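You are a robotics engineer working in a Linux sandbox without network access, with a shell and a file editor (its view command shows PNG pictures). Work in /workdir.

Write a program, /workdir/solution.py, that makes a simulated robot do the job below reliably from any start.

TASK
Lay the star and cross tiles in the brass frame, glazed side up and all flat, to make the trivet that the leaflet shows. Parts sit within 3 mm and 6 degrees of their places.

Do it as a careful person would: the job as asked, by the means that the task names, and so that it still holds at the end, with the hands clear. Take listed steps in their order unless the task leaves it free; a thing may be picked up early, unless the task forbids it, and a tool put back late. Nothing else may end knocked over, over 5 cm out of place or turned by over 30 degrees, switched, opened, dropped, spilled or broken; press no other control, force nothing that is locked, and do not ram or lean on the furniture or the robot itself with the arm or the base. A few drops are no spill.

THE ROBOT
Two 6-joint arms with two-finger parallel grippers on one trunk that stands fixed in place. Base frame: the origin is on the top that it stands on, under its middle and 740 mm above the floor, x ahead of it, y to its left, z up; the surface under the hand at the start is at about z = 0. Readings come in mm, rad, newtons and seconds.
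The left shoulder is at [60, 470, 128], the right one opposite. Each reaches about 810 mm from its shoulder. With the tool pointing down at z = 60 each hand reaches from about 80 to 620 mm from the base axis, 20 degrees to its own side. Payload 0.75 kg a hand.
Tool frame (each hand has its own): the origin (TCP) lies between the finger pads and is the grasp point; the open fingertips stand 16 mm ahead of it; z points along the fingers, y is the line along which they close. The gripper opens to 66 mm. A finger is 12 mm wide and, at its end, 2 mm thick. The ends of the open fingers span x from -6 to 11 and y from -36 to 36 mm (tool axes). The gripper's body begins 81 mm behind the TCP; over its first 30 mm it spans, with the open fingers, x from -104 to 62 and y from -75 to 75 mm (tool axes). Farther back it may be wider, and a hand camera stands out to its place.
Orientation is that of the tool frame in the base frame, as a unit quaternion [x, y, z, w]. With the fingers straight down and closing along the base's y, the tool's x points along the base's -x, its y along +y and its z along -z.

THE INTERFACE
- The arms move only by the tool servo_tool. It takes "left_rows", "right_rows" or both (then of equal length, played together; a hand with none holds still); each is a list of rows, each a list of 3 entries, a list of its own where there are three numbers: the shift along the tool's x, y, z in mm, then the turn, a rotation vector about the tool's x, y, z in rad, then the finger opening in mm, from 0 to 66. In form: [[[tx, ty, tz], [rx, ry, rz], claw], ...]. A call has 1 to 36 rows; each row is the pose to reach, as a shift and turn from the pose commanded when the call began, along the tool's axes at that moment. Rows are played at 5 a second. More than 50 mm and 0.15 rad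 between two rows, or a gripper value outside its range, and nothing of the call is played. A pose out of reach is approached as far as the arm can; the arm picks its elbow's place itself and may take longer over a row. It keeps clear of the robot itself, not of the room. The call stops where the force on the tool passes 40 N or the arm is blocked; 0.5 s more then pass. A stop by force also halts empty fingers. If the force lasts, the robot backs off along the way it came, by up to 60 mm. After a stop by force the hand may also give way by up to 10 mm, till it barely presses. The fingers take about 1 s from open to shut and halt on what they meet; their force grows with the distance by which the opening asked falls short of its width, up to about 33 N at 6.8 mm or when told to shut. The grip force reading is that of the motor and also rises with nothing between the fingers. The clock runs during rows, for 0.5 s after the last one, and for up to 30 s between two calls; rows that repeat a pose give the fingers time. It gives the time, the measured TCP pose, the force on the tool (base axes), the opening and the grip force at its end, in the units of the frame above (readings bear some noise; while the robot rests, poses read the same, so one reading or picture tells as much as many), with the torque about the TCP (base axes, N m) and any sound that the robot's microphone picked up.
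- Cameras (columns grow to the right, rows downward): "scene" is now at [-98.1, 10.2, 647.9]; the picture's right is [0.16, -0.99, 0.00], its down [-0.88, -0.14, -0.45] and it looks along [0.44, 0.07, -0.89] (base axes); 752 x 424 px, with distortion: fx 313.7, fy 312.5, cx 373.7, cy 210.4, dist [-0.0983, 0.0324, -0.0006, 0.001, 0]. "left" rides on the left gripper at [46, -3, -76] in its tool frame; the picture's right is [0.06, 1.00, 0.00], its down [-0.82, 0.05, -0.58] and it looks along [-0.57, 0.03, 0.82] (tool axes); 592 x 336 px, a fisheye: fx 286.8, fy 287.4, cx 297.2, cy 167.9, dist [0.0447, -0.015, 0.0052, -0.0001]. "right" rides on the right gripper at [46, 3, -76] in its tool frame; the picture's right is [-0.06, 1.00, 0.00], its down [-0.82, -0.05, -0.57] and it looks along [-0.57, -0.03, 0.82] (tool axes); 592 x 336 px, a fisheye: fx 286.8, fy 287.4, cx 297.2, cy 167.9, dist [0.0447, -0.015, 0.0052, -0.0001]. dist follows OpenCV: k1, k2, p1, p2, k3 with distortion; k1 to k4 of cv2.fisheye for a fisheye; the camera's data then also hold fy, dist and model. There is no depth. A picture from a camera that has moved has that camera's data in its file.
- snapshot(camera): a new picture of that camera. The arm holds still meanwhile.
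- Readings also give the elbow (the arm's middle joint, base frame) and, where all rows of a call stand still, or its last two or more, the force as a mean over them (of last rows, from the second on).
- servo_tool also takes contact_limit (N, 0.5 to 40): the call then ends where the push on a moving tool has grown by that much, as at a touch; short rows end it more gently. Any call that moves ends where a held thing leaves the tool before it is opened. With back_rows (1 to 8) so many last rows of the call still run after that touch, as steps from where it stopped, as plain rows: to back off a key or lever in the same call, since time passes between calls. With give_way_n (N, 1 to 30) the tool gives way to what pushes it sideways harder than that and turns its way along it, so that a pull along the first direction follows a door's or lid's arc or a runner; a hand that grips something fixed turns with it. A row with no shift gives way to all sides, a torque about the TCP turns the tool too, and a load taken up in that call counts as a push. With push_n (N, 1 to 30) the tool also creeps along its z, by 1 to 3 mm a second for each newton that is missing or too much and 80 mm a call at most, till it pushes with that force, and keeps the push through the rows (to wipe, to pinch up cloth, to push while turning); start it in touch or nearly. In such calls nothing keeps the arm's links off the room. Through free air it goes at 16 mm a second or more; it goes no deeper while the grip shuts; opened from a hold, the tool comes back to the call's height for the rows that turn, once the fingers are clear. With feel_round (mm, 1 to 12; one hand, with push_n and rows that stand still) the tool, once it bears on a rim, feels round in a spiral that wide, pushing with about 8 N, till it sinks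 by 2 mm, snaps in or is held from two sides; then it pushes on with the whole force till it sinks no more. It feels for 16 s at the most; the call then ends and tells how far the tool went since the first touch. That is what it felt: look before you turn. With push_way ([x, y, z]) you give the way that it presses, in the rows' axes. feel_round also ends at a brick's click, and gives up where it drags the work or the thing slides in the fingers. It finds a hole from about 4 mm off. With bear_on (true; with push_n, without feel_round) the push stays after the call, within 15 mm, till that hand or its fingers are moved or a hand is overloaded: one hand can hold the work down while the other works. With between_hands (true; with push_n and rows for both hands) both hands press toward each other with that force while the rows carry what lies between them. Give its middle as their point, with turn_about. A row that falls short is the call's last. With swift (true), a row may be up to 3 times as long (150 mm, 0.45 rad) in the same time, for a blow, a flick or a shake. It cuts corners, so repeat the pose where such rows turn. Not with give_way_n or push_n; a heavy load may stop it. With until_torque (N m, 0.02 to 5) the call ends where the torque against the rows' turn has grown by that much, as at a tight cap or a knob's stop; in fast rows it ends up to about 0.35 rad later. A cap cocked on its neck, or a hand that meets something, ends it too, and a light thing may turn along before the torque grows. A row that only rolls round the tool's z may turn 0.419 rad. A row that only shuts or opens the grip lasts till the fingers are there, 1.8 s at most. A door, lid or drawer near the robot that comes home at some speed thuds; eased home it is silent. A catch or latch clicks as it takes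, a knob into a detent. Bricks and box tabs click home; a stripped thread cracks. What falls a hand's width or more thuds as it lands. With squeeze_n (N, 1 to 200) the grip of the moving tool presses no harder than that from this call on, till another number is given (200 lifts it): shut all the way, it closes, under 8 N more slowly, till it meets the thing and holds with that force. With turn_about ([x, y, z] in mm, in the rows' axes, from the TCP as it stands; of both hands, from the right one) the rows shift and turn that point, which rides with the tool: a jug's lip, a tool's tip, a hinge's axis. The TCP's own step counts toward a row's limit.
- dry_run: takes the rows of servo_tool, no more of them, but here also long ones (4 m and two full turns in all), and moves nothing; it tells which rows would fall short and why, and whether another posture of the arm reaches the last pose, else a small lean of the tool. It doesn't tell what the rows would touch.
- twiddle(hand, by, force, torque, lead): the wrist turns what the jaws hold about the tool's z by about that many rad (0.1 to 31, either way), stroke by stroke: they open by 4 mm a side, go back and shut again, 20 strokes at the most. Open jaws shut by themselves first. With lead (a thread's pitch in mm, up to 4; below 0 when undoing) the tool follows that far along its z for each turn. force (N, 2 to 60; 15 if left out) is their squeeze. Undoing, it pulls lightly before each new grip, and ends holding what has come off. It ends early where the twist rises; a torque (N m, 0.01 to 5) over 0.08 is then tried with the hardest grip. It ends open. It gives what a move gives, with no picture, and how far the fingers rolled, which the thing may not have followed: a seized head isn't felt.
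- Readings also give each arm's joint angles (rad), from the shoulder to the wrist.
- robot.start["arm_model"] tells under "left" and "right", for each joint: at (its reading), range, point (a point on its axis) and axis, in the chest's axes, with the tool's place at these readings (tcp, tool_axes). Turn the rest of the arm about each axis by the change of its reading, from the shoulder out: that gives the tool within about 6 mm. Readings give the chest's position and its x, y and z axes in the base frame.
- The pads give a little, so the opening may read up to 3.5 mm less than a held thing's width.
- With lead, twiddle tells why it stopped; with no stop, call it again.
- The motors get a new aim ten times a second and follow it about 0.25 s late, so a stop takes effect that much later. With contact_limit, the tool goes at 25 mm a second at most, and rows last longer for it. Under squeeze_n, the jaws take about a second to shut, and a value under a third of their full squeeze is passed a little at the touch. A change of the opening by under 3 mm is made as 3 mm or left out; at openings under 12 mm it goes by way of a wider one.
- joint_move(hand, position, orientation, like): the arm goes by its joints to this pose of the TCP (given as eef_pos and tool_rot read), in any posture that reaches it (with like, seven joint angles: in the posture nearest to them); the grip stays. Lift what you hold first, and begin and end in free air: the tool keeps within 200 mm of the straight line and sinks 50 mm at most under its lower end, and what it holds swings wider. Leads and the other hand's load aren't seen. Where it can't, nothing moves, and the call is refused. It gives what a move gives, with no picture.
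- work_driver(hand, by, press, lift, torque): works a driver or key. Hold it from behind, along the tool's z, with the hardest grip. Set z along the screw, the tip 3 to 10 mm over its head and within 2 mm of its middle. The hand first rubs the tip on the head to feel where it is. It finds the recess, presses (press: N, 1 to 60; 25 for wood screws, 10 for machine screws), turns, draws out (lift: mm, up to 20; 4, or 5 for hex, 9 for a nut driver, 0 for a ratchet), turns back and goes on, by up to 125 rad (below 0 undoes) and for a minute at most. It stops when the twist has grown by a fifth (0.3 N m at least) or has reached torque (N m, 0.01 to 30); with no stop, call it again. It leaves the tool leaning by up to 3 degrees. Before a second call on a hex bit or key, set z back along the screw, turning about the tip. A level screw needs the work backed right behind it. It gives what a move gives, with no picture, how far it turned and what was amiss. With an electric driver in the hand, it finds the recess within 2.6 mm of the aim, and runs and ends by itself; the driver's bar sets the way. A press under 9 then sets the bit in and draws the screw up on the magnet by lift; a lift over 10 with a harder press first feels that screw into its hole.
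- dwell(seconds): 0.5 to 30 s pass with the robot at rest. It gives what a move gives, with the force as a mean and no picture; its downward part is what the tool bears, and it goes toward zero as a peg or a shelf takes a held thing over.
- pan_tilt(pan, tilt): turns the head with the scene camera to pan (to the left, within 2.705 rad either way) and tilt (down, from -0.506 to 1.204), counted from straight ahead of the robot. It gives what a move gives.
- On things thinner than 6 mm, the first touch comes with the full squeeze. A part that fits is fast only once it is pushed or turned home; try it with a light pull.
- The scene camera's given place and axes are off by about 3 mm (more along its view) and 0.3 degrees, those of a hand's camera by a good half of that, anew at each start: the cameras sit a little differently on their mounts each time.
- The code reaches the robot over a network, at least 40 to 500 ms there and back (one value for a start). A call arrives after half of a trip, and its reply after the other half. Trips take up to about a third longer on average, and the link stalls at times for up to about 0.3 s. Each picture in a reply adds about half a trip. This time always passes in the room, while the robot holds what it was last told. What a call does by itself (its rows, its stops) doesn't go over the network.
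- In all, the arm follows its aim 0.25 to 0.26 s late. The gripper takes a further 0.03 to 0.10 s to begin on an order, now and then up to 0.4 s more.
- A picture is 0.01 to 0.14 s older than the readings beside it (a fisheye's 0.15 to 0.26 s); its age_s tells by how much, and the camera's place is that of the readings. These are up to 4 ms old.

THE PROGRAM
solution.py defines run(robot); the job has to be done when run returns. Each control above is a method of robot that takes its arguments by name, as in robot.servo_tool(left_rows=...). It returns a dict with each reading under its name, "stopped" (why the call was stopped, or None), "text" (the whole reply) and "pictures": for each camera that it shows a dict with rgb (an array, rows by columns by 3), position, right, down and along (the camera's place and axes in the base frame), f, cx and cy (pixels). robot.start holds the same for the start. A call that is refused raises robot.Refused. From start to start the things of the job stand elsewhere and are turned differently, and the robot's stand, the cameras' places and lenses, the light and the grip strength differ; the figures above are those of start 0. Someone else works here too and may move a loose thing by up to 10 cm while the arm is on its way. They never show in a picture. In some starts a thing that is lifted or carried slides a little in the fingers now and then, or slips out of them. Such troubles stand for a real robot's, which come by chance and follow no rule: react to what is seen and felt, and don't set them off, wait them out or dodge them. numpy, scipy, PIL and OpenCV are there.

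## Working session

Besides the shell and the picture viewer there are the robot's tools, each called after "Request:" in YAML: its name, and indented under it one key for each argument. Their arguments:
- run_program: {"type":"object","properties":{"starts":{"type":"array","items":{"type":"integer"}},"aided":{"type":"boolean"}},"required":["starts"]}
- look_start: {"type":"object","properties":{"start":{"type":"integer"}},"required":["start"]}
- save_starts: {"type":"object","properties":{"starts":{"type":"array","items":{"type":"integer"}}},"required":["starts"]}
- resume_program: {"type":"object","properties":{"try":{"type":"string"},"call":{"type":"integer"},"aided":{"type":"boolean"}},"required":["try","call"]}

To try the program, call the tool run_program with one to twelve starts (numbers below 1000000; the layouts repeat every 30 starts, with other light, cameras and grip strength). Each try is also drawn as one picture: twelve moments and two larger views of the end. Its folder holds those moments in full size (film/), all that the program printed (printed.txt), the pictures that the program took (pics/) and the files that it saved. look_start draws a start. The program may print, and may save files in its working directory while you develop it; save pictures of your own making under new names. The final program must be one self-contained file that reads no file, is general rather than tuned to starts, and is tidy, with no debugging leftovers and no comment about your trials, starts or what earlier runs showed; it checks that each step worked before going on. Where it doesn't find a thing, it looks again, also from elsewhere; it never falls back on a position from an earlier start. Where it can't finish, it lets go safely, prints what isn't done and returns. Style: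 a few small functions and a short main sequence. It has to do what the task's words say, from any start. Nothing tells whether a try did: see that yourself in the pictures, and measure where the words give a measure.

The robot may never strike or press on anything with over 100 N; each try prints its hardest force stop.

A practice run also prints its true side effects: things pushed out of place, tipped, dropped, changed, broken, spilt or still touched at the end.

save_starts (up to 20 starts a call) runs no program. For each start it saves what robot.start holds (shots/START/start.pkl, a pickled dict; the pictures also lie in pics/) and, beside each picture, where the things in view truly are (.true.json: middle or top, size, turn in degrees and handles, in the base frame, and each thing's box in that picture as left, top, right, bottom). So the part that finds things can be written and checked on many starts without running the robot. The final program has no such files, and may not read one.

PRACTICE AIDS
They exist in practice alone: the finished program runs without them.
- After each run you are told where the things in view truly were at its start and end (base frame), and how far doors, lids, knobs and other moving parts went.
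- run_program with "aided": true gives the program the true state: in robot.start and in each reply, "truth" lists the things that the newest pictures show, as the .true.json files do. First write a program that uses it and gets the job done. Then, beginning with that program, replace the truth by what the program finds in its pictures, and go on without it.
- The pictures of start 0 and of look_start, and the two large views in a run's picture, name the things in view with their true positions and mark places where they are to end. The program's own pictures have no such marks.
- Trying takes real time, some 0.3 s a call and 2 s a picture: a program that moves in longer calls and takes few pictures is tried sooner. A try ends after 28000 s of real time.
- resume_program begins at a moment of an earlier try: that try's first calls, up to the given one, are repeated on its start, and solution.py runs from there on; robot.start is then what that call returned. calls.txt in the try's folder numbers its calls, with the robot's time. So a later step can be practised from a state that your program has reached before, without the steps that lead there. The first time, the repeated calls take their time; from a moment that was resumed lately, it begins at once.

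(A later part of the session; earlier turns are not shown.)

```bash
cd /workdir; cat src/f_plan.py
```

```text
# ---------------------------------------------------------------- grips and places

CRUISE = 75                     # the fingertips' height on the way
NEAR = 60                       # how far they stay back for a close look
DETOUR = 30                     # the cost of setting a tile down and taking it anew
BEYOND = 80                     # that of a place beyond the reach of the arm that has its tile
DEPTH = 5.0                     # how far the fingertips reach under the glazed face
HOLDS = {                       # where on a tile they close: x, y, the hand's heading, width, how awkward
    CORNER: [(8.3, -4.83, 0, 8.7, 0), (-4.83, 8.3, 90, 8.7, 0), (9.2, -4.83, 180, 8.7, 5), (-4.83, 9.2, 270, 8.7, 5)],
    EDGE: [(0, 8.3, 90, 18.3, 0), (0, 9.2, 270, 18.3, 3), (18, -4.83, 0, 8.7, 4), (-18, -4.83, 180, 8.7, 4)],
    BLUE_STAR: [(0, 0, 22.5 + 45 * k, 54, 0) for k in range(8)],
    WHITE_STAR: [(0, 0, 22.5 + 45 * k, 54, 0) for k in range(8)],
    CROSS: [(0, 0, 45 + 90 * k, 39, 0) for k in range(4)]}
PINCHES = [(6.5, 6.5, yaw, 45, DETOUR) for yaw in range(0, 360, 15)]     # a corner tile may turn in these
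BODY = np.array([(x, y, z, 0) for x in (-104, -50, 0, 62) for y in (-75, -25, 25, 75) for z in (-81, -111)]
                + [(0, 0, z, 50) for z in (-160, -200)])       # the gripper and wrist as balls: place, radius
UPPER_ARM = np.array([(-60, 0, -z, 25 if z else 35) for z in range(0, 200, 40)])     # likewise, from the elbow
WARDS = np.array([(-2, 36, -77, 160), (-2, -36, -77, 160), (3, 37, 4, 127), (3, -37, 4, 127),
                  (112, 0, -75, 74), (-130, 0, -131, 132)])     # the balls that an arm keeps off its own foot

Grip = collections.namedtuple("Grip", "arm piece tool width opening cost")     # tool: in the tile's frame


def hand_at(point, yaw, lean=0):
    """The tool's pose with the fingertips at a point, leaning about the line along which they close."""
    return pose(point) @ turn(Z, yaw) @ turn(Y, lean) @ DOWN @ pose(-TIP)


def backed(tool, by):
    return tool @ shift(z=-by)


def cruising(tool):
    return above(tool, max(0, CRUISE - tip(tool)[2]))


def pattern(frame, leaflet):
    """The thirteen places in the frame, in the leaflet's order, with the blue stars on the diagonal that it shows."""
    upright = 90 * round((heading(leaflet) - heading(frame)) / 90)
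    turns = [turn(Z, upright + 90 * k) for k in range(4)]
    wall = LEG - PITCH
    places = ([(CORNER, T @ shift(wall, wall)) for T in turns] + [(EDGE, T @ shift(0, wall)) for T in turns]
              + [(kind, T @ shift(PITCH / 2, -PITCH / 2)) for kind, pair in
                 ((BLUE_STAR, turns[::2]), (WHITE_STAR, turns[1::2])) for T in pair] + [(CROSS, np.eye(4))])
    return [Piece(kind, T @ shift(z=THICK / 2)) for kind, T in places]


def alike(place):
    """The poses in which a tile fills this place."""
    return [place.pose @ turn(Z, 360 * k / place.kind.folds) for k in range(place.kind.folds)]


def flat_grips(piece, leans, more=(), face=np.eye(4), depth=DEPTH):
    """Grips across a tile, from the glazed side or, with face turned over, from the other."""
    for (x, y, yaw, width, cost), lean in itertools.product([*HOLDS[piece.kind], *more], leans):
        hand = hand_at((0, 0, (THICK - depth) / 2), 0, lean) @ shift(z=depth / 2)
        yield shift(x, y) @ turn(Z, yaw) @ face @ hand, width, cost + (lean / (12 if piece.kind.folds == 1 else 6)) ** 2


def upright_grips(piece):
    """Grips by both faces for a tile that stands on an edge."""
    up = unit(piece.pose[2, :3] * (1, 1, 0))
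    foot = (piece.kind.corners @ up).min()
    spots = [(-4.83, -4.83, 0), (10, -4.83, 0), (-4.83, 10, 0)] if piece.kind is CORNER else [(0, 9, 0), (0, -2, 0)]
    for spot, side, lean in itertools.product(np.array(spots), (-1, 1), (0, -15, 15)):
        height = spot @ up - foot
        if height > 15:
            level = pose(spot, np.c_[np.cross(side * Z, up), side * Z, up])
            yield level @ hand_at(-Z * min(5, height - 13), 0, lean), THICK, (lean / 12) ** 2 - height / 10


def grips_for(piece, rough):
    """The grips for a tile as it lies; rough ones will do for moving it, but not for laying it."""
    lying = tilt(piece.pose)
    if lying < 50 and rough:
        return flat_grips(piece, range(-64, 65, 8), PINCHES if piece.kind is CORNER else ())
    if lying < 50:
        return flat_grips(piece, range(-40, 41, 8))
    if lying < 130:
        return upright_grips(piece)
    return flat_grips(piece, (-42, -33, 33, 42), face=turn(X, 180), depth=9)


def on_frame(frame, piece, margin):
    return np.abs(apply(inv(frame), piece.slices()[0])[:, :2]).max(1).min() < 68 + margin


def in_hand(grip):
    return Piece(grip.piece.kind, inv(grip.tool))


def stance(held):
    """The cost and the hand's pose over level ground that leave a held tile steadiest and nearest to glaze up."""
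    ways = []
    for lean in range(-48, 49, 3):
        tool = hand_at((0, 0, 0), 0, lean)
        tool = above(tool, -apply(tool @ held.pose, held.kind.corners)[:, 2].min())
        T = tool @ held.pose
        fits = apply(tool, BODY[BODY[:, 3] == 0, :3])[:, 2].min() > 13 and tip(tool)[2] > 2
        ways.append((tilt(T) / 3 + T[2, 3] + abs(lean) / 20 + (0 if fits else 100), tool))
    return min(ways, key=first)


def nearest(arms, point):
    return min(arms, key=lambda arm: np.linalg.norm(point - arm.shoulder))


def first(way):
    return way[0]


class Scene:
    """Where things are, and where a hand can be among them."""

    def __init__(self):
        self.table = self.frame = None
        self.loose = []                         # tiles that wait, in the base frame
        self.laid = {}                          # for each filled place its tile, in the brass frame's own
        self.strays = []                        # tiles that lie in or on it out of place, likewise
        self.failures = []                      # poses of a hand after which something went wrong

    def frame_for(self, arm):
        return self.frame if arm.frame is None else arm.frame

    def in_frame(self, frame):
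        return [piece.moved(frame) for piece in [*self.laid.values(), *self.strays]]

    def neighbours(self, place):
        return [other for other in self.laid if other is not place and distance(other.pose, place.pose) < 68]

    def offset(self, place):
        """How a laid tile lies in its place."""
        return min((inv(T) @ self.laid[place].pose for T in alike(place)), key=angle)

    def aim_for(self, place):
        """The shift from a place to where its tile goes in best: toward the walls, or between its neighbours."""
        if place.kind.folds == 1:
            return pose(place.pose[:3, :3] @ ((-1, -1, 0) if place.kind is CORNER else (0, -0.3, 0)))
        offsets = [self.laid[other].pose[:3, 3] - other.pose[:3, 3] for other in self.neighbours(place)] + [0 * Z]
        return pose((np.max(offsets, 0) + np.min(offsets, 0)) * (0.3, 0.3, 0))

    def room(self, arm, tool):
        """How far the hand and the arm stay from the leaflet, the robot's feet and the work."""
        elbow, wrist = arm.elbow(arm.angles(tool)), apply(tool, -HAND * Z)
        points = np.vstack([apply(tool, BODY[:, :3]), apply(tool, finger_points(OPEN)[::6]),
                            np.linspace(elbow[:3, 3], wrist, 7), apply(elbow, UPPER_ARM[:, :3])])
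        radii = np.r_[BODY[:, 3], np.zeros(10), 42, 35, np.full(5, 30), UPPER_ARM[:, 3]]
        u, v, z = apply(inv(self.table.leaflet), points).T
        profile = np.max([0.49 * z - 0.87 * u - 5, 0.99 * u + 0.14 * z - 188, z - 265, 0 * z], 0)
        leaflet = np.hypot(profile, np.maximum(0, np.abs(v) - 213))
        pole = np.linalg.norm(points[:, :2], axis=1) - 45
        body, wards = points[:len(BODY)], apply(tool, WARDS[:, :3])
        foot = np.hypot(np.linalg.norm((wards - arm.shoulder - 7 * X)[:, :2], axis=1), np.maximum(0, wards[:, 2] - 23))
        work = body[:, 2] - np.where(self.table.room_at(body) > 20, 0, 22)
        return min((np.minimum(leaflet, pole) - radii).min(), (foot - WARDS[:, 3]).min() + 12, (work - BODY[:, 3]).min())

    def strain(self, arm, *tools):
        """How awkward these poses are for an arm; infinite where one is out of reach or in something's way."""
        if not all(arm.reaches(tool, SPARE) for tool in tools):
            return np.inf
        room, angles = min(self.room(arm, tool) for tool in tools), arm.angles(tools[0])
        if room < 12:
            return np.inf
        failed = sum(np.exp(-(angle(inv(tool) @ failure) / 20) ** 2) for tool in tools for failure in self.failures
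                     if distance(tool, failure) < 30)
        return (4 * max(0, 1.4 - angles[2], angles[2] - 2.3) + 0.15 * abs(angles[5]) + (max(0, 40 - room) / 12) ** 2
                + 6 * failed)

    def finger_room(self, points, frame, but=None):
        """How far points stay from the frame and the tiles."""
        inside = apply(inv(frame), points)
        out = np.abs(inside[:, :2]).max(1)
        rim = np.maximum(np.abs(out - 73.5) - 6, inside[:, 2] - RIM)
        near = [piece for piece in self.loose + self.in_frame(frame)
                if piece is not but and np.linalg.norm(piece.middle() - points[0]) < 110]
        return min([rim.min()] + [piece.clearance(points).min() for piece in near])

    def grips(self, arms, piece, rough=True):
        """Every way in which one of the arms can take a tile."""
        ground = apply(piece.pose, piece.kind.corners)[:, 2].min()
        for (tool, width, cost), arm in itertools.product(grips_for(piece, rough), arms):
            at = piece.pose @ tool
            cost += self.strain(arm, at, cruising(backed(at, 25))) + ((180 - tilt(at)) / 20) ** 2
            for spare, penalty in ((14, 0), (8, 3)) if cost < np.inf else ():
                points = apply(at, finger_points(min(OPEN, width + spare)))
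                room = min(self.finger_room(points, self.frame_for(arm), piece), piece.clearance(points).min() + 1,
                           points[:, 2].min() - ground)
                if room > 0.5:
                    yield Grip(arm, piece, tool, width, min(OPEN, width + spare), cost + penalty + 2 * max(0, 3 - room))
                    break

    def seat_strain(self, arm, tool):
        return self.strain(arm, tool, above(tool, 25), cruising(backed(tool, 25)))

    def placing(self, grip, place):
        """The cost of the easiest way to bring a tile in this grip to a place, and its pose there."""
        frame = self.frame_for(grip.arm)
        return min([(self.seat_strain(grip.arm, frame @ T @ grip.tool), T) for T in alike(place)], key=first)

    def effort(self, arm, place, way=0 * Z):
        """The least cost of filling a place with an arm, if the frame were slid some way."""
        seat = pose(way) @ self.frame_for(arm) @ place.pose
        return min(cost + self.seat_strain(arm, seat @ tool) for tool, _, cost in grips_for(place, False))

    def viewpoint(self, points, height, around=0, slant=0, touching=()):
        """The arm and pose for looking at a point, given for each arm, turned round it and slanting toward the camera.

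        The fingertips have to be able to go on to each of touching, counted from the point."""
        ways, leans = [], [(lean, 0) for lean in range(-12, 49, 6)] + list(itertools.product((18, 30, 42), (-45, 45)))
        for (arm, point), swing, (lean, veer) in itertools.product(points.items(), (0, -50, 50, -100, 100, 160), leans):
            x, y, _ = point - arm.shoulder
            there = (pose(point) @ turn(Z, np.degrees(np.arctan2(y, x)) + veer) @ turn(Y, -lean)
                     @ turn(Z, wrap(around + swing - veer)) @ hand_at((0, 0, 0), 0, -slant) @ shift(6))
            tool = backed(there, height)
            cost = self.strain(arm, *(pose(way) @ there for way in touching), tool) + abs(lean) / 6 + abs(swing) / 25
            ways.append((cost + distance(arm.tool, tool) / 400, arm, tool))
        cost, arm, tool = min(ways, key=first)
        return (arm, tool) if cost < np.inf else (None, None)

    def frame_view(self, arms, point, height, *side, touching=()):
        return self.viewpoint({arm: apply(self.frame_for(arm), point) for arm in arms}, height, *side, touching=touching)

    def route(self, arm, goal):
        """The stops on a way to a pose that keeps clear of the leaflet and the robot's feet."""
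        back = pose(-100 * self.table.leaflet[:3, 0] + 30 * Z)

        def merit(stops):
            poses = [at for start, end in zip([arm.tool] + stops, stops) for at in arm.line(start, end, 10)]
            if not all(arm.reaches(at) for at in poses):
                return -np.inf
            return min(20, *(self.room(arm, at) for at in poses)) - 3 * len(stops)

        return max(([goal], [back @ arm.tool, goal], [back @ goal, goal], [back @ arm.tool, back @ goal, goal],
                    [arm.home, goal]), key=merit)

    def plan(self, arms, places):
        """The easiest way to fill these places: for each, the easiest first, a cost, it, a tile and a grip or None."""
        pieces, ways = [piece for piece in self.loose if piece.kind is places[0].kind], {}
        for piece in pieces:
            grips = list(self.grips(arms, piece, rough=False))
            for place in places:
                detour = min(DETOUR + self.effort(nearest(arms, piece.middle()), place), BEYOND)
                cost, grip = min([(detour, None)] + [(grip.cost + self.placing(grip, place)[0], grip) for grip in grips],
                                 key=first)
                ways[piece, place] = cost, place, piece, grip
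        plans = [[ways[pair] for pair in zip(order, places)] for order in itertools.permutations(pieces, len(places))]
        return sorted(min(plans, key=lambda plan: sum(map(first, plan))), key=first)

    def cramped(self, arms, plan):
        """Whether the frame has to be moved for a plan, and still can be. Behind the easel, tiles can't change hands."""
        cost, place = plan[-1][:2]
        behind = self.table.leaflet[0, 0] < 0
        return cost >= BEYOND and place.kind.folds == 1 and (behind or min(self.effort(arm, place) for arm in arms) > cost)

    def unease(self, arms, empty, way=0 * Z):
        """What it would cost to fill these places, the earlier ones above all, with the frame slid some way."""
        total = 0
        for rank, (kind, places) in enumerate(itertools.groupby(empty, lambda place: place.kind)):
            hands = [nearest(arms, piece.middle()) for piece in self.loose if piece.kind is kind]
            costs = [{arm: min(self.effort(arm, place, way), BEYOND) for arm in set(hands)} for place in places]
            total += min(sum(cost[arm] for cost, arm in zip(costs, order))
                         for order in itertools.permutations(hands, len(costs))) * (1 if rank else 3)
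        return total

    def swept(self, way):
        """How much the frame would run into on a way."""
        rim = apply(self.frame, BRIM)
        return self.table.taken[region(np.r_[rim, rim + way])].sum()

    def best_slide(self, arms, empty):
        """The way over free cloth that brings the frame best into reach, even if it ends a little off."""
        ways = np.dstack(np.meshgrid(np.arange(-220.0, 101, 10), np.arange(-60, 61, 10), 0))
        costs = np.array([[self.unease(arms, empty, way) + area / 2 if area < 400 else 1500
                           for way, area in zip(line, map(self.swept, line))] for line in ways])
        costs = cv2.GaussianBlur(costs.astype(float), (3, 3), 0.5) + np.linalg.norm(ways, axis=2) / 4 + 15 * ways.any(2)
        return ways.reshape(-1, 3)[costs.argmin()]

    def hook(self, way):
        """Where in the frame the fingertips come down to draw it some way, and where they go from there."""
        spot = max(np.c_[square(38), (2, 2, 2, 2)], key=lambda spot: way @ self.frame[:3, :3] @ spot)
        return spot, (0 * Z, way + 25 * unit(way))

    def next_draw(self, arms, slide):
        """The arm and way for the next part of a slide, if any. An arm is stiff only along the line to its shoulder."""
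        draws = [(np.linalg.norm(slide), None)]
        for arm, most in itertools.product(arms, (36, 12)):
            line = unit((arm.shoulder - self.frame[:3, 3]) * (1, 1, 0))
            way = np.clip(slide @ line, -most, most) * line
            spot, touching = self.hook(way)
            if np.linalg.norm(way) > 5 and self.frame_view([arm], spot, NEAR, touching=touching)[0]:
                draws.append((np.linalg.norm(slide - way) + self.swept(way) / 20, (arm, way)))
        return min(draws, key=first)[1]

    def placers(self, arms, piece, place):
        """The few best grips for laying a tile in a place, wherever it is taken from."""
        grips = [Grip(arm, piece, tool, width, OPEN, cost) for tool, width, cost in grips_for(piece, False) for arm in arms]
        return sorted((grip._replace(cost=grip.cost + self.placing(grip, place)[0]) for grip in grips),
                      key=lambda grip: grip.cost)[:4]

    def free_spot(self, arm, held, near, table, placers=()):
        """The cost and the hand's pose for setting a tile down on bare cloth, where one of the placers can take it."""
        cost, standing = stance(held)
        need = 58 if tilt(standing @ held.pose) > 50 else 36 if held.kind is CORNER else 50
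        spots = GRID[::12, ::12].reshape(-1, 2)
        ways = [(np.inf, None)]
        for spot in spots[table.room_at(spots) > need]:
            for yaw in range(0, 360, 30):
                tool = shift(*spot) @ turn(Z, yaw) @ standing
                effort = cost + self.strain(arm, tool, cruising(tool)) + np.linalg.norm(spot - near[:2]) / 150
                if placers and effort < np.inf:
                    effort += min(grip.cost + self.strain(grip.arm, tool @ held.pose @ grip.tool) for grip in placers)
                ways.append((effort, tool))
        return min(ways, key=first)
```

```bash
cd /workdir; sed -n 1,290p src/g_job.py
```

```text
# ---------------------------------------------------------------- getting about and looking

SIDES = (0, 0), (110, 15), (-110, 15)           # how far round a thing each further look goes, and how it slants


class Target:
    """A goal for a hand that comes down on it, kept in sight of the hand's camera.

    The hand leans a little, unknown to its readings, so the goal seems to drift as it nears; that is allowed for."""

    def __init__(self, arm, sight, up):
        self.arm, self.sight, self.up = arm, sight, up
        self.goal, self.clear = sight(13)
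        self.here, self.seen = tip(arm.tool), tip(self.goal)
        self.sunk, self.drift = 4.0, np.zeros(3)

    def renew(self, span):
        goal, self.clear = self.sight(span)
        here, seen = tip(self.arm.tool), tip(goal)
        sunk, drift = (self.here - here) @ self.up, np.cross(self.up, np.cross(seen - self.seen, self.up))
        if sunk > 5 and np.linalg.norm(drift) < 1 + 0.14 * sunk:
            self.sunk, self.drift = self.sunk + sunk, self.drift + drift
        self.here, self.seen = here, seen
        self.goal = pose(self.drift / self.sunk * ((here - seen) @ self.up)) @ goal

    def miss(self):
        """How far the hand is beside the goal (mm, with its turn counted in), and how far above it."""
        off = tip(self.arm.tool) - tip(self.goal)
        return max(np.linalg.norm(np.cross(off, self.up)), angle(inv(self.goal) @ self.arm.tool) / 2), off @ self.up


class Eyes(Scene):
    """Brings the cameras where they are needed, and keeps the scene up to date."""

    def __init__(self, robot):
        super().__init__()
        self.robot, self.arms = robot, [Arm(robot, "left"), Arm(robot, "right")]
        self.places, self.bound_for = [], None
        self.hints, self.blanks = [], []        # spots where a tile should be, and those that had none
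        self.unchecked = []                     # filled places that want a look

    def move(self, arm, tool):
        if tip(arm.tool)[2] < CRUISE - 15:
            arm.glide(cruising(backed(arm.tool, 15)))
        arm.regain_aim()
        for stop in self.route(arm, tool) if self.table else [tool]:
            arm.glide(stop)
            arm.regain_aim()

    def park(self, arms):
        for arm in arms:
            if distance(arm.tool, arm.home) > 30:
                self.move(arm, arm.home)

    def travel(self, arm, tool):
        """Brings a hand to a pose over the work, with the other one out of the way."""
        self.bound_for = tool
        self.park(other for other in self.arms if other is not arm)
        self.move(arm, tool)

    def overview(self):
        for pan in (0.0, 0.2, -0.2):
            self.robot.pan_tilt(pan=pan, tilt=1.0)
            with contextlib.suppress(Setback):
                return Table(View(self.robot.snapshot(camera="scene")["pictures"]["scene"]))
        raise Setback("the frame and the leaflet aren't to be seen")

    def survey(self):
        """Looks at the table from the head, and forgets the tiles that aren't where they were."""
        self.park(self.arms)
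        table = self.overview()
        frame = table.frame
        if self.frame is None:
            self.places = pattern(frame, table.leaflet)
        else:
            frame = frame @ turn(Z, 90 * round((heading(self.frame) - heading(frame)) / 90))
            if distance(frame, self.frame) > 5 or angle(inv(frame) @ self.frame) > 3:
                for arm in self.arms:
                    arm.frame = None
        self.hints += [piece.middle() for piece in self.loose if on_frame(frame, piece, -10)]
        self.loose = [piece for piece in self.loose if not on_frame(frame, piece, -10)
                      and table.trace(piece) > 0.3 * self.table.trace(piece) - 5]
        self.table, self.frame = table, frame
        for piece in self.loose:
            table.explain(piece)

    def identify(self, spot, first_side):
        """The tile at a spot that isn't known yet, seen from more sides unless it clearly lies glaze up."""
        views, pieces, arms, piece, sure = [], [], self.arms, None, 0
        for around, slant in SIDES:
            arm, tool = self.viewpoint(dict.fromkeys(arms, spot), 70, first_side + around, slant)
            if arm is not None:
                self.travel(arm, tool)
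                views, arms = views + [arm.look()], [arm]
                pieces += candidates(views[-1], spot, known=self.loose + self.in_frame(self.frame_for(arm)))
                piece, sure = recognise(views, pieces) if pieces else (None, 0)
                if sure > 0.6 and (tilt(piece.pose) < 40 or len(views) > 1):
                    break
        return arms[0], piece if sure > 0.39 else None

    def missing(self):
        wanted = collections.Counter(place.kind for place in self.places if place not in self.laid)
        return wanted - collections.Counter(piece.kind for piece in self.loose + self.strays)

    def search(self):
        """Looks from near by at the likeliest spot for a tile that is missing."""
        spot = self.hints.pop() if self.hints else self.table.next_spot(self.blanks)
        arm, piece = self.identify(spot, 55 * sum(np.linalg.norm(spot - blank) < 25 for blank in self.blanks))
        if piece is None:
            self.blanks.append(spot)
            return self.survey()
        self.table.explain(piece)
        if not (on_frame(self.frame, piece, 20) and self.adopt(arm, piece)):
            self.loose.append(piece)

    def adopt(self, arm, piece):
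        """Tells whether a tile in the hand's sight is in the frame; it counts as laid if it is about where it belongs."""
        view = covered(arm.look(), piece.slices())
        self.see_frame(arm, view, 13, self.unchecked)
        if not on_frame(arm.frame, piece, 0):
            return False
        piece = piece.moved(inv(arm.frame))
        place = next((place for place in self.places if place.kind is piece.kind and place not in self.laid
                      and distance(place.pose, piece.pose) < 12 and tilt(piece.pose) < 40), None)
        if place is None:
            self.strays.append(piece)
        else:
            self.laid[place] = piece
            self.see_laid(arm, arm.look(), place)
        return True

    def see_frame(self, arm, view, span, doubtful=()):
        """Measures the frame, also by the tiles in it that aren't in doubt."""
        frame = self.frame_for(arm)
        hiding = [piece.moved(frame) for piece in self.strays] + ([arm.held.moved(arm.tool)] if arm.held else [])
        view = covered(view, [cut for piece in hiding for cut in piece.slices()])
        shape = trivet(view, frame, self.laid.values(), [self.laid[place] for place in self.laid if place not in doubtful])
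        arm.frame, sure = relocate(view, shape, frame, span)
        if sure < (0.6 if span > 5 else 0.4):
            arm.frame, sure = relocate(view, shape, frame, 42)
        if sure < 0.4:
            arm.frame = None
            raise Setback("the frame isn't where it was")

    def see_piece(self, arm, piece, span):
        T, sure = relocate(arm.look(), piece.kind, piece.pose, span)
        if sure < 0.37:
            self.loose.remove(piece)
            self.hints.append(piece.middle())
            raise Setback(f"the {piece.kind.name} tile isn't where it was")
        piece.pose = T

    def see_held(self, arm, view):
        """Measures the tile in the fingers, and tells whether it is there."""
        held = arm.held
        T, sure = relocate(view, held.kind, arm.tool @ held.pose, 3, (2, 2, 2, 0.05, 0.05, 0.05))
        for piece in candidates(view, apply(arm.tool, held.middle()), [held.kind], 16) if sure < 0.5 else ():
            other, surer = relocate(view, held.kind, min(alike(piece), key=lambda at: angle(inv(at) @ T)), 0)
            if surer > sure and merit(view, held.kind, other) > merit(view, held.kind, T) and angle(inv(other) @ T) < 120:
                T, sure = other, surer
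        if sure > 0.33:
            held.pose = inv(arm.tool) @ T
        return sure > 0.33

    def see_laid(self, arm, view, place):
        """Measures a laid tile, as lying flat unless the picture says otherwise, and tells whether it is there."""
        piece = self.laid[place]
        level = shift(*piece.pose[:2, 3], THICK / 2) @ turn(Z, heading(piece.pose))
        T, sure = relocate(view, piece.kind.face, arm.frame @ level, 7.5, (4, 4, 0.3, 0.003, 0.003, 0.1))
        other, surer = relocate(view, piece.kind.face, arm.frame @ piece.pose, 5)
        T, other = inv(arm.frame) @ T, inv(arm.frame) @ other
        if other[2, 3] > THICK / 2 and surer > sure + (0.15 if tilt(other) < 8 else 0.03):
            T, sure = other, surer
        if sure > 0.5:
            piece.pose = T
        return sure > 0.5

    def inspect(self, arm, span):
        """Measures the unchecked tiles that the hand's camera sees well."""
        view = arm.look()
        self.see_frame(arm, view, span, self.unchecked)
        for place in list(self.unchecked):
            face, T = place.kind.face, arm.frame @ place.pose
            clear = len(Outline(view, face, T).edges) > 0.6 * len(face.edges) and distance(view.place, T) < 190
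            if clear and self.see_laid(arm, view, place):
                self.unchecked.remove(place)

    def overlook(self, arms):
        """Lets one of these arms see the whole frame."""
        arm, tool = self.frame_view(arms, 0 * Z, 110)
        if arm is None:
            raise Setback("the frame is out of reach")
        self.travel(arm, tool)
        self.inspect(arm, 13)

    def point_at(self, arms, point, *side, touching=()):
        """Points a hand at a point in the frame, after a look at the whole if need be; gives its arm and pose."""
        arm, tool = self.frame_view(arms, point, NEAR, *side, touching=touching)
        if arm is not None and arm.frame is None:
            self.overlook([arm])
            arm, tool = self.frame_view([arm], point, NEAR, *side, touching=touching)
        if arm is None:
            raise Setback("a part of the frame is out of reach")
        self.travel(arm, tool)
        return arm, tool

    def look_into(self, arms, point, *side):
        if self.frame_view(arms, point, NEAR, *side)[0]:
            self.inspect(self.point_at(arms, point, *side)[0], 13)

    def check(self, place):
        """Looks for a laid tile from several sides, and counts it as missing if it isn't there."""
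        for side in SIDES:
            self.look_into(self.arms, self.laid[place].middle(), *side)
            if place not in self.unchecked:
                return
        self.unchecked.remove(place)
        self.hints.append(apply(self.frame, self.laid.pop(place).middle()))


# ---------------------------------------------------------------- handling tiles

class Job(Eyes):
    def __init__(self, robot):
        super().__init__(robot)
        self.nudges, self.upset = collections.Counter(), True
        self.shifting = False                   # whether the frame is being brought into reach

    def lower(self, arm, sight, leeway, up=Z):
        """Comes straight down on a goal from a height that is clear, and again from above while the hand is off.

        sight(span) looks, and gives the goal and that height."""
        target = Target(arm, sight, up)
        for attempt in range(7):
            for extra in (14, 0):
                arm.glide(pose((target.clear + extra) * up) @ target.goal)
                target.renew(5)
            beside, over = target.miss()
            if beside < leeway + attempt / 6:
                arm.glide(pose(-over * up) @ arm.tool)
                target.renew(3)
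                beside, over = target.miss()
                if beside < leeway + 0.4 + attempt / 6 and abs(over) < 1.3 + attempt / 6:
                    return
        raise Setback("the hand doesn't come to rest where it should")

    def take(self, grip):
        arm, piece = grip.arm, grip.piece

        def sight(span):
            self.see_piece(arm, piece, span)
            goal = piece.pose @ grip.tool
            top = apply(piece.pose, piece.kind.corners)[:, 2].max()
            return goal, top + 6 - tip(goal)[2]

        self.travel(arm, cruising(backed(piece.pose @ grip.tool, 25)))
        arm.grip(grip.opening)
        closing = (piece.pose @ grip.tool)[:3, 1]
        self.lower(arm, sight, 2, unit(Z - closing[2] * closing) if abs(closing[2]) > 0.1 else Z)
        self.loose.remove(piece)
        self.hints.append(piece.middle())
        arm.grip(0)
        if not (grip.width - 4 if grip.cost < DETOUR else 4) < arm.gap < grip.width + 2.5:
            arm.grip(grip.opening)
            raise Setback(f"the fingers didn't close on the {piece.kind.name} tile as they should")
        arm.held, self.hints = piece.moved(inv(arm.tool)), []
        arm.glide(cruising(arm.tool))
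        if not self.see_held(arm, arm.look()):
            raise Setback(f"the {piece.kind.name} tile didn't come up well")

    def release_height(self, arm, seated, opening):
        """How far over its seat a tile is when the fingers are as low as they can go with room to open."""
        points = np.vstack([finger_points(gap) for gap in np.linspace(arm.gap, opening, 3)])
        return next((height for height in np.arange(0.5, 12, 0.5)
                     if self.finger_room(apply(above(seated, height), points), arm.frame) > 1), None)

    def lay(self, grip, place):
        arm, seat = grip.arm, self.aim_for(place) @ self.placing(grip, place)[1]
        openings = [arm.gap + 5] + [grip.opening] * (place.kind.folds == 1)     # the first guides the tile's fall

        def seating():
            if angle(grip.tool @ arm.held.pose) > 25:
                raise Setback(f"the {place.kind.name} tile has turned in the fingers")
            return arm.frame @ seat @ inv(arm.held.pose)

        def sight(span):
            view = arm.look()
            if not self.see_held(arm, view):
```

```bash
cd /workdir; sed -n 291,545p src/g_job.py; cat exp/trace.py exp/drop.py exp/sub.py
```

```text
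                raise Setback(f"the {place.kind.name} tile has slipped")
            self.see_frame(arm, view, span)
            seated = seating()
            height = self.release_height(arm, seated, openings[-1])
            if height is None or not arm.reaches(seated):
                raise Setback(f"there is no room to lay the {place.kind.name} tile")
            return seated @ pose(height * arm.held.pose[:3, 2]), max(11, THICK + 3 - height)

        self.travel(arm, cruising(backed(seating(), 25)))
        self.unchecked = list(self.laid) if place is self.places[-1] else self.neighbours(place)
        self.lower(arm, sight, 1.1)
        arm.held, self.laid[place], self.nudges[place] = None, Piece(place.kind, seat), 0
        self.unchecked.append(place)
        for opening in openings:
            arm.grip(opening)
        arm.glide(above(arm.tool, 35))
        arm.grip(OPEN)
        self.inspect(arm, 5)

    def set_down(self, arm, tool):
        """Rests the held tile on the table, lets go, and pushes it over if it stands between the fingers."""
        self.travel(arm, cruising(above(tool, 50)))
        self.see_held(arm, arm.look())
        tool = above(tool, -apply(tool @ arm.held.pose, arm.held.kind.corners)[:, 2].min())
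        arm.glide(above(tool, 8))
        arm.touch_down()
        piece, upright = arm.held.moved(arm.tool), abs(arm.held.pose[1, 2]) > 0.7
        arm.held = None
        self.hints.append(piece.middle() * (1, 1, 0) + 10 * Z)
        arm.grip(OPEN if upright else min(OPEN, arm.gap + 16))
        if upright:
            self.topple(arm, piece)
        arm.glide(backed(arm.tool, 25))
        arm.grip(OPEN)

    def topple(self, arm, piece):
        """Pushes a standing tile over onto its back, with a finger that rises as the glazed face does."""
        for ahead in (14, 3):
            T, sure = relocate(arm.look(), piece.kind, piece.pose, 5)
            piece.pose = T if sure > 0.37 else piece.pose
            front, heights = unit(piece.pose[:3, 2] * (1, 1, 0)), apply(piece.pose, piece.kind.corners)[:, 2]
            best = np.r_[piece.middle()[:2], heights.min() + max(15, 0.52 * np.ptp(heights))]
            spot = min(apply(piece.pose, piece.kind.pushable), key=lambda point: np.linalg.norm((point - best) * (1, 1, 10)))
            start = pose(spot + (ahead - OPEN / 2) * front - tip(arm.tool)) @ arm.tool
            arm.glide(start)
        for on in (16, 30):
            arm.glide(pose(6 * Z - on * front) @ start)
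        self.hints[-1] -= 15 * front

    def put_aside(self, grips, placers=()):
        """Takes a tile to bare cloth by the best of these grips, and tells whether there was a way."""
        grips = sorted(grips, key=lambda grip: grip.cost + stance(in_hand(grip))[0])[:3]
        ways = [(*self.free_spot(grip.arm, in_hand(grip), grip.piece.middle(), self.table, placers), grip) for grip in grips]
        cost, tool, grip = min([(np.inf, None, None)] + ways, key=first)
        if cost < np.inf:
            self.take(grip)
            self.set_down(grip.arm, tool)
        return cost < np.inf

    def rehandle(self, piece, place=None):
        """Sets a tile down anew, to get it glaze up or into reach; where it is hemmed in, a neighbour instead."""
        self.survey()
        if piece not in self.loose:
            return
        placers = self.placers(self.arms, piece, place) if place else ()
        near = sorted((other for other in self.loose if distance(other.pose, piece.pose) < 100),
                      key=lambda other: distance(other.pose, piece.pose))
        if not any(self.put_aside(self.grips(self.arms, other), placers if other is piece else ()) for other in near):
            self.loose.remove(piece)
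            self.hints.append(piece.middle())
            raise Setback(f"there is no way to take the {piece.kind.name} tile")

    def pick_off(self):
        """Takes a stray tile off the frame; where it is hemmed in, its nearest neighbour goes first."""
        self.survey()
        stray, self.unchecked = self.strays[-1], list(self.laid)
        for arm in sorted(self.arms, key=lambda arm: np.linalg.norm(apply(self.frame, stray.middle()) - arm.shoulder)):
            self.look_into([arm], stray.middle())
            piece = self.strays.pop().moved(self.frame_for(arm))
            self.loose.append(piece)
            if self.put_aside(self.grips([arm], piece)):
                self.unchecked = list(self.laid)
                return
            self.loose.remove(piece)
            self.strays.append(stray)
        self.strays.insert(0, self.strays.pop())
        if len(self.strays) == 1 and self.laid:
            self.strays.append(self.laid.pop(min(self.laid, key=lambda place: distance(place.pose, stray.pose))))
        raise Setback(f"there is no way to take the {stray.kind.name} tile")

    def nudge(self, place):
        """Slides a laid tile home with the shut fingertips resting on its face, behind its middle."""
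        piece = self.laid[place]
        arm, tool = self.point_at(self.arms, piece.middle(), touching=[0 * Z])

        def way():
            return (place.pose[:3, 3] - piece.pose[:3, 3]) * (1, 1, 0)

        def sight(span):
            view = arm.look()
            self.see_frame(arm, view, span, [place])
            self.see_laid(arm, view, place)
            return pose(apply(arm.frame @ piece.pose, spot) + 2 * Z - tip(tool)) @ tool, 11

        spot = min(piece.kind.pushable, key=lambda spot: np.linalg.norm(spot + 7 * unit(way()) @ piece.pose[:3, :3]))
        sight(13)
        if place not in self.astray():
            return
        arm.grip(0)
        self.unchecked = self.neighbours(place) + [place]
        self.lower(arm, sight, 2)
        arm.push(-4 * Z)
        for _ in range(12):
            slipped = np.linalg.norm((tip(sight(3)[0]) - tip(arm.tool))[:2]) > 5
            if slipped or np.linalg.norm(way()) < 1.2 and tilt(piece.pose) < 4:
                break
            arm.push(2 * arm.frame[:3, :3] @ unit(way()))
        arm.glide(above(arm.tool, 35))
        arm.grip(OPEN)
        self.inspect(arm, 5)

    def astray(self):
        """The filled places whose tiles don't lie flat and well within the tolerance."""
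        return [place for place in self.laid
                if np.linalg.norm(self.offset(place)[:3, 3]) > 2.4 or angle(self.offset(place)) > 3.9]

    def mend(self, place):
        """Slides a tile home; one that lies far off or won't go counts as a stray, if the fingers can get at it."""
        self.nudges[place] += 1
        off, piece = self.offset(place), self.laid.pop(place)
        hopeless = self.nudges[place] > 3 or np.linalg.norm(off[:2, 3]) > 8 or abs(heading(off)) > 12
        if hopeless and any(any(self.grips([arm], piece.moved(self.frame_for(arm)))) for arm in self.arms):
            self.strays.append(piece)
        else:
            self.laid[place] = piece
            self.nudge(place)

    def draw_frame(self, arm, way):
        """Draws the frame a short way with the shut fingertips in its leading corner, till they begin to climb."""
        spot, touching = self.hook(way)
        _, tool = self.point_at([arm], spot, touching=touching)

        def sight(span):
            self.see_frame(arm, arm.look(), span)
            return pose(apply(arm.frame, spot) - tip(tool)) @ tool, THICK + 4

        arm.grip(0)
        self.lower(arm, sight, 3)
        arm.push(-8 * Z)
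        goal, floor = apply(arm.frame, spot * (1.6, 1.6, 1)) + way, tip(arm.tool)[2]
        for _ in range(10):
            rest = (goal - tip(arm.tool)) @ unit(way)
            if rest < 2 or tip(arm.tool)[2] > floor + 6:
                break
            arm.push(min(12, rest + 2) * unit(way))
        arm.push(-15 * unit(way))
        self.start_afresh()

    def lay_next(self):
        empty = [place for place in self.places if place not in self.laid]
        plan = self.plan(self.arms, [place for place in empty if place.kind is empty[0].kind])
        self.shifting, (_, place, piece, grip) = self.shifting or self.cramped(self.arms, plan), plan[0]
        blind = [arm for arm in self.arms if arm.frame is None and (self.shifting or grip and grip.arm is arm)]
        if blind:
            return self.overlook(blind)
        outer = [place for place in empty if place.kind.folds == 1]
        draw = self.shifting and self.next_draw(self.arms, self.best_slide(self.arms, outer))
        self.shifting = bool(draw)
        if draw:
            self.draw_frame(*draw)
        elif grip is None:
            self.rehandle(piece, place)
        else:
            self.take(grip)
            self.lay(grip, place)

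    def free_hands(self):
        """Sets down what a hand still holds, or notes where it was lost."""
        for arm in self.arms:
            if arm.held:
                arm.grip(0)
                if arm.gap < 4:
                    self.hints.append(tip(arm.tool) * (1, 1, 0) + 13 * Z)
                    arm.held, self.unchecked = None, list(self.laid)
                else:
                    self.move(arm, cruising(arm.tool))
                    tool = self.free_spot(arm, arm.held, tip(arm.tool), self.overview())[1]
                    if tool is None:
                        raise Setback("there is no room to set a tile down")
                    self.set_down(arm, tool)
            self.move(arm, cruising(arm.tool))
            arm.grip(OPEN)

    def step(self):
        """Does what is most pressing, and tells whether there was anything."""
        askew = [piece for piece in self.loose if tilt(piece.pose) > 50]
        if self.upset:
            self.free_hands()
            self.survey()
            self.upset = False
        elif self.missing():
            self.search()
        elif self.strays:
            self.pick_off()
        elif self.unchecked:
            self.check(self.unchecked[0])
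        elif self.astray():
            self.mend(self.astray()[0])
        elif len(self.laid) == len(self.places):
            return False
        elif askew:
            self.rehandle(askew[0])
        else:
            self.lay_next()
        return True

    def start_afresh(self):
        self.bound_for, self.upset = None, True
        for arm in self.arms:
            arm.frame = None

    def note_setback(self):
        self.failures += [] if self.bound_for is None else [self.bound_for]
        self.start_afresh()

    def undone(self):
        faults = {"not laid": [place for place in self.places if place not in self.laid], "not seated well": self.astray(),
                  "not checked": self.unchecked, "lying on the frame": self.strays}
        counts = collections.Counter(f"{piece.kind.name} {fault}" for fault, pieces in faults.items() for piece in pieces)
        return [f"{count} x {fault}" for fault, count in counts.items()] if self.places else ["the frame wasn't found"]


def run(robot):
    job, setbacks = Job(robot), collections.Counter()
    for _ in range(180):
        try:
            if not job.step():
                break
        except (Setback, robot.Refused) as setback:
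            setbacks[str(setback)] += 1
            job.note_setback()
    try:
        job.free_hands()
        job.park(job.arms)
    except (Setback, robot.Refused) as setback:
        print("The hands may not be clear:", setback)
    for setback, count in setbacks.items():
        print(f"Looked again {count} x because {setback}.")
    print("Not done: " + "; ".join(job.undone()) if job.undone() else "The trivet is laid.")


# ---- development only
import pickle, time, traceback
np.set_printoptions(precision=1, suppress=True, linewidth=200)
TRACE = dict(n=0, t=0.0, calls=0, truth=None, events=[])
def say(*a): print("%4.0f c%d p%d" % (TRACE["t"], TRACE["calls"], TRACE["n"]), *a, file=TRACE.setdefault("f", open("trace.txt", "a")), flush=True)
CAP = 2300
class TimeUp(Exception): pass
class Spy:
    def __init__(self, robot): self.r = robot; self.start = robot.start; self.Refused = robot.Refused
    def __getattr__(self, name):
        def call(**k):
            if TRACE["t"] > CAP: raise TimeUp()
            r = getattr(self.r, name)(**k); TRACE["calls"] += 1
            TRACE["t"] = r.get("time_s", TRACE["t"]); TRACE["last"] = r if "time_s" in r else TRACE.get("last")
            if name == "snapshot": TRACE["n"] += 1; TRACE["truth"] = r.get("truth")
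            if r.get("stopped"): say("STOPPED", r["stopped"])
            return r
        return call
def brief(T): return "%s h%.1f t%.1f" % (T[:3, 3], heading(T), tilt(T))
def six(T): return "%s %s" % (T[:3, 3], np.degrees(rotvec(T)))
def wrapf(owner, name, after=None, before=None):
    old = owner[name] if isinstance(owner, dict) else getattr(owner, name)
    def new(*a, **k):
        pre = before(*a, **k) if before else None
        t = time.process_time(); r = old(*a, **k)
        if after: after(r, pre, time.process_time() - t, *a, **k)
        return r
    if isinstance(owner, dict): owner[name] = new
    else: setattr(owner, name, new)
def shape_name(s): return getattr(s, "name", None) or next((k.name + " face" for k in TILES if k.face is s), "frame")
def on_reloc(r, pre, dt, view, shape, T, span, *a, **k):
    say("  reloc", shape_name(shape), "share %.2f len %d" % (r[1], support(view, shape, r[0])[1]), "moved", r[0][:3, 3] - T[:3, 3], np.degrees(rotvec(r[0] @ inv(T))), "%.1fs" % dt)
    TRACE["events"].append(dict(kind="reloc", n=TRACE["n"], shape=shape_name(shape), T0=T, T=r[0], share=r[1], place=view.place, clear=np.packbits(view.clear), truth=TRACE["truth"], trivet=TRACE.get("trivet")))
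def on_recog(r, pre, dt, views, *a, **k):
    say("  recog", len(views), TRACE["spot"], r[0] and (r[0].kind.name, r[0].middle(), round(tilt(r[0].pose))), "share %.2f %.1fs" % (r[1], dt))
    if r[0]: TRACE["events"].append(dict(kind="recog", n=TRACE["n"], shape=r[0].kind.name, T=r[0].pose, share=r[1], place=views[-1].place, clear=np.packbits(views[-1].clear), truth=TRACE["truth"]))
def on_glide(r, pre, dt, arm, T):
    say("  glide", arm.name[0], "%.0f" % distance(pre, T), "to", tip(T), "err", tip(arm.tool) - tip(T), np.degrees(rotvec(arm.tool @ inv(T))), "F", np.array(TRACE["last"][arm.name + "_ft_force"]))
    TRACE["events"].append(dict(kind="glide", n=TRACE["n"], arm=arm.name, start=pre, T=T, tool=arm.tool, aim=arm.aim))
wrapf(globals(), "relocate", on_reloc)
wrapf(globals(), "recognise", on_recog)
wrapf(Target, "miss", lambda r, p, dt, t: say("  miss", np.array(r), "release", TRACE.get("release"), "drift", 100 * t.drift / t.sunk))
wrapf(globals(), "trivet", None, lambda v, f, laid, trusted: TRACE.update(trivet=[[(q.kind.name, q.pose) for q in L] for L in (laid, trusted)]))
wrapf(Eyes, "identify", None, lambda j, spot, side: TRACE.update(spot=spot))
wrapf(Eyes, "check", None, lambda j, p: say("CHECK", j.places.index(p)))
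wrapf(Eyes, "adopt", lambda r, p, dt, j, a, q: say("ADOPT", r, "strays", len(j.strays)))
wrapf(Arm, "glide", on_glide, lambda arm, T: arm.tool)
wrapf(Arm, "grip", lambda r, p, dt, arm, o: say("  grip", o, "gap", arm.gap, "force", TRACE["last"][arm.name + "_grasp_force"]))
wrapf(Eyes, "survey", lambda r, p, dt, j: say("SURVEY frame", brief(j.frame), "leaflet", brief(j.table.leaflet), "loose", len(j.loose), "%.1fs" % dt))
wrapf(Job, "take", None, lambda j, g: say("TAKE", g.arm.name, g.piece.kind.name, g.piece.middle(), "tilt %.0f" % tilt(g.piece.pose), "lean %.0f" % (180 - tilt(g.tool)), "w", g.width, "open", g.opening, "cost %.1f" % g.cost))
wrapf(Job, "lay", None, lambda j, g, p: say("LAY", j.places.index(p), "held off", six(g.tool @ g.arm.held.pose)))
wrapf(Job, "set_down", None, lambda j, arm, T: say("SET DOWN", tip(T), "lean %.0f" % (180 - tilt(T)), "tile tilt %.0f" % tilt(T @ arm.held.pose)))
wrapf(Job, "pick_off", None, lambda j: say("PICK OFF", [(q.kind.name, brief(q.pose)) for q in j.strays]))
wrapf(Job, "topple", None, lambda *a: say("TOPPLE"))
wrapf(Job, "nudge", None, lambda j, p: say("NUDGE", j.places.index(p), six(j.offset(p))))
wrapf(Job, "release_height", lambda r, *a: TRACE.update(release=r))
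wrapf(Job, "free_spot", lambda r, p, dt, *a: say("  free spot %.1f %.1fs" % (r[0], dt)))
wrapf(Eyes, "see_laid", lambda r, p, dt, j, arm, view, place: say("  seat", j.places.index(place), r, six(j.offset(place))))
wrapf(Arm, "push", lambda r, p, dt, arm, by: say("  push", by, "moved", tip(arm.tool) - p, "F", np.array(TRACE["last"][arm.name + "_ft_force"])), lambda arm, by: tip(arm.tool))
wrapf(Job, "undone", lambda r, p, dt, j: say("FINAL", " ".join("%.1f" % np.linalg.norm(j.offset(q)[:3, 3]) for q in j.places if q in j.laid)))
def others(): return [(t["name"][:5], [round(v) for v in t["centre"][:2]], round(t["yaw"])) for t in TRACE["truth"] or [] if any(w in t["name"] for w in ("frame", "leaflet", "board"))]
wrapf(Eyes, "survey", lambda r, p, dt, j: j.table.leaflet[0, 0] < 0 and say("  TRUE", others()))
wrapf(Job, "draw_frame", None, lambda j, arm, way: say("DRAW", arm.name, way))
wrapf(Scene, "best_slide", lambda r, p, dt, j, arms, empty: say("SLIDE", r, "unease %.0f -> %.0f" % (j.unease(arms, empty), j.unease(arms, empty, r)), [j.frame_for(a)[:2, 3].round().tolist() for a in arms], "%.0fs" % dt))
wrapf(Scene, "plan", lambda r, p, dt, j, *a: say("  PLAN", [(round(c), j.places.index(q), g and g.arm.name[0]) for c, q, _, g in r]))
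_init = Setback.__init__
Setback.__init__ = lambda self, text: (say("SETBACK", text), Exception.__init__(self, text))[1]
_run = run
def run(robot):
    try:
        _run(Spy(robot))
    except TimeUp:
        say("TIME UP"); print("TIME UP")
    except Exception:
        say(traceback.format_exc()); raise
    finally:
        pickle.dump(TRACE["events"], open("events.pkl", "wb"))

# ---- experiment: lose tiles over the frame
CAP = 3800
_lay = Job.lay
DROPS = {}
def lay_dropping(self, grip, place):
    arm = grip.arm
    if "at" not in DROPS:
        rng = np.random.default_rng(int(abs(self.robot.start["left_eef_pos"][0] * 1000 + self.robot.start["right_eef_pos"][1] * 77)))
        DROPS.update(rng=rng, at=[] if self.table.leaflet[0, 0] < 0 else [int(rng.integers(2, 7)), int(rng.integers(7, 10)), int(rng.integers(10, 13))])
    if len(self.laid) in DROPS["at"]:
        DROPS["at"].remove(len(self.laid)); rng = DROPS["rng"]
        seat = self.aim_for(place) @ self.placing(grip, place)[1]
        tool = arm.frame @ seat @ inv(arm.held.pose)
        self.travel(arm, cruising(backed(tool, 25)))
        low = rng.random() < 0.35
        if low: arm.glide(above(tool, 24))
        else: arm.glide(shift(*rng.normal(size=2) * 14) @ arm.tool)
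        say("DROP", place.kind.name, self.places.index(place), "low" if low else "high", tip(arm.tool))
        arm.grip(min(OPEN, arm.gap + 12))
        raise Setback("test drop")
    return _lay(self, grip, place)
Job.lay = lay_dropping
def inframe(): 
    F = next((t for t in TRACE["truth"] or [] if "frame" in t["name"]), None)
    return F and [(t["name"][:7], [round(v) for v in t["centre"]]) for t in TRACE["truth"] if "tile" in t["name"] and np.hypot(*np.subtract(t["centre"], F["centre"])[:2]) < 150 and abs(t["centre"][2] - 16) > 1.5]
wrapf(Eyes, "survey", lambda r, p, dt, j: j.table.leaflet[0, 0] > 0 and say("  ODD", inframe()))
def sub(path,a,b):
    path='/workdir/src/'+path; s=open(path).read(); assert s.count(a)==1,(path,a,s.count(a)); open(path,'w').write(s.replace(a,b))
def between(path,a,b,new):
    path='/workdir/src/'+path; s=open(path).read(); i=s.index(a); j=s.index(b,i) if b else len(s); open(path,'w').write(s[:i]+new+s[j:])
```

```bash
cd /workdir; cp -r src old_src_027; for r in runs/027_* runs/026_start{10,20} runs/021_* runs/018_*; do echo "$r: $(grep -h NUDGE $r/trace.txt | awk '{printf "%s ", $5}')"; done; cat /tmp/s1.py | head -60
```

```text
runs/027_start12: 3 7 3 
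runs/027_start27: 6 
runs/027_start42: 1 1 1 1 
runs/027_start57: 
runs/027_start60: 0 6 3 7 
runs/027_start62: 3 
runs/027_start64: 0 1 1 1 2 
runs/027_start65: 2 2 2 
runs/027_start66: 1 
runs/027_start69: 3 9 7 
runs/027_start70: 6 7 7 
runs/027_start74: 2 2 7 
runs/026_start10: 0 8 
runs/026_start20: 
runs/021_start10: 0 
runs/021_start14: 2 
runs/021_start16: 9 3 
runs/021_start17: 
runs/021_start18: 
runs/021_start20: 
runs/021_start21: 
runs/021_start24: 
runs/021_start25: 
runs/021_start28: 6 6 
runs/021_start38: 0 1 
runs/021_start9: 
runs/018_start11: 3 
runs/018_start12: 
runs/018_start13: 3 7 12 3 7 
runs/018_start19: 
runs/018_start22: 2 2 2 2 
runs/018_start26: 0 2 2 1 3 
runs/018_start27: 
runs/018_start29: 4 3 
runs/018_start49: 1 4 
runs/018_start5: 0 6 7 
runs/018_start6: 
runs/018_start7: 1 6 6 6 
exec(open('/workdir/dev.py').read())
runs=sorted(os.path.basename(p) for p in glob.glob('runs/018_*')+glob.glob('runs/021_*')+glob.glob('runs/026_*')+glob.glob('runs/027_*'))[int(sys.argv[1])::2]
out=[]
for run in runs:
    E={e['n']:e for e in events(run) if e['kind']=='recog'}
    eps=[e for e in episodes(run) if len(e['n'])==3][:14]
    for ep in eps:
        es=[E.get(n) for n in ep['n']]
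        if None in es: continue
        vs=[eview(run,e) for e in es]
        pieces=[Piece(SHAPES[e['shape']],e['T']) for e in es]
        fits=[(p.kind,[carry_over(v,p) for v in vs]) for p in pieces]
        kind,poses=max(fits,key=lambda f:sum(merit(v,f[0],T) for v,T in zip(vs,f[1])))
        ev=[evidence(v,kind,T) for v,T in zip(vs,poses)]
        mid=Piece(kind,poses[int(np.argmax(ev))]).middle()
        d=min([np.linalg.norm(np.array(t['centre'])[:2]-mid[:2]) for e in es for t in e['truth'] or [] if KIND.get(t['name']) is kind]+[999])
        out.append((run,ep['n'][0],kind.name,round(tilt(poses[-1])),np.round(ev,2).tolist(),round(d)))
pickle.dump(out,open(f'/tmp/s1_{sys.argv[1]}.pkl','wb'))
```

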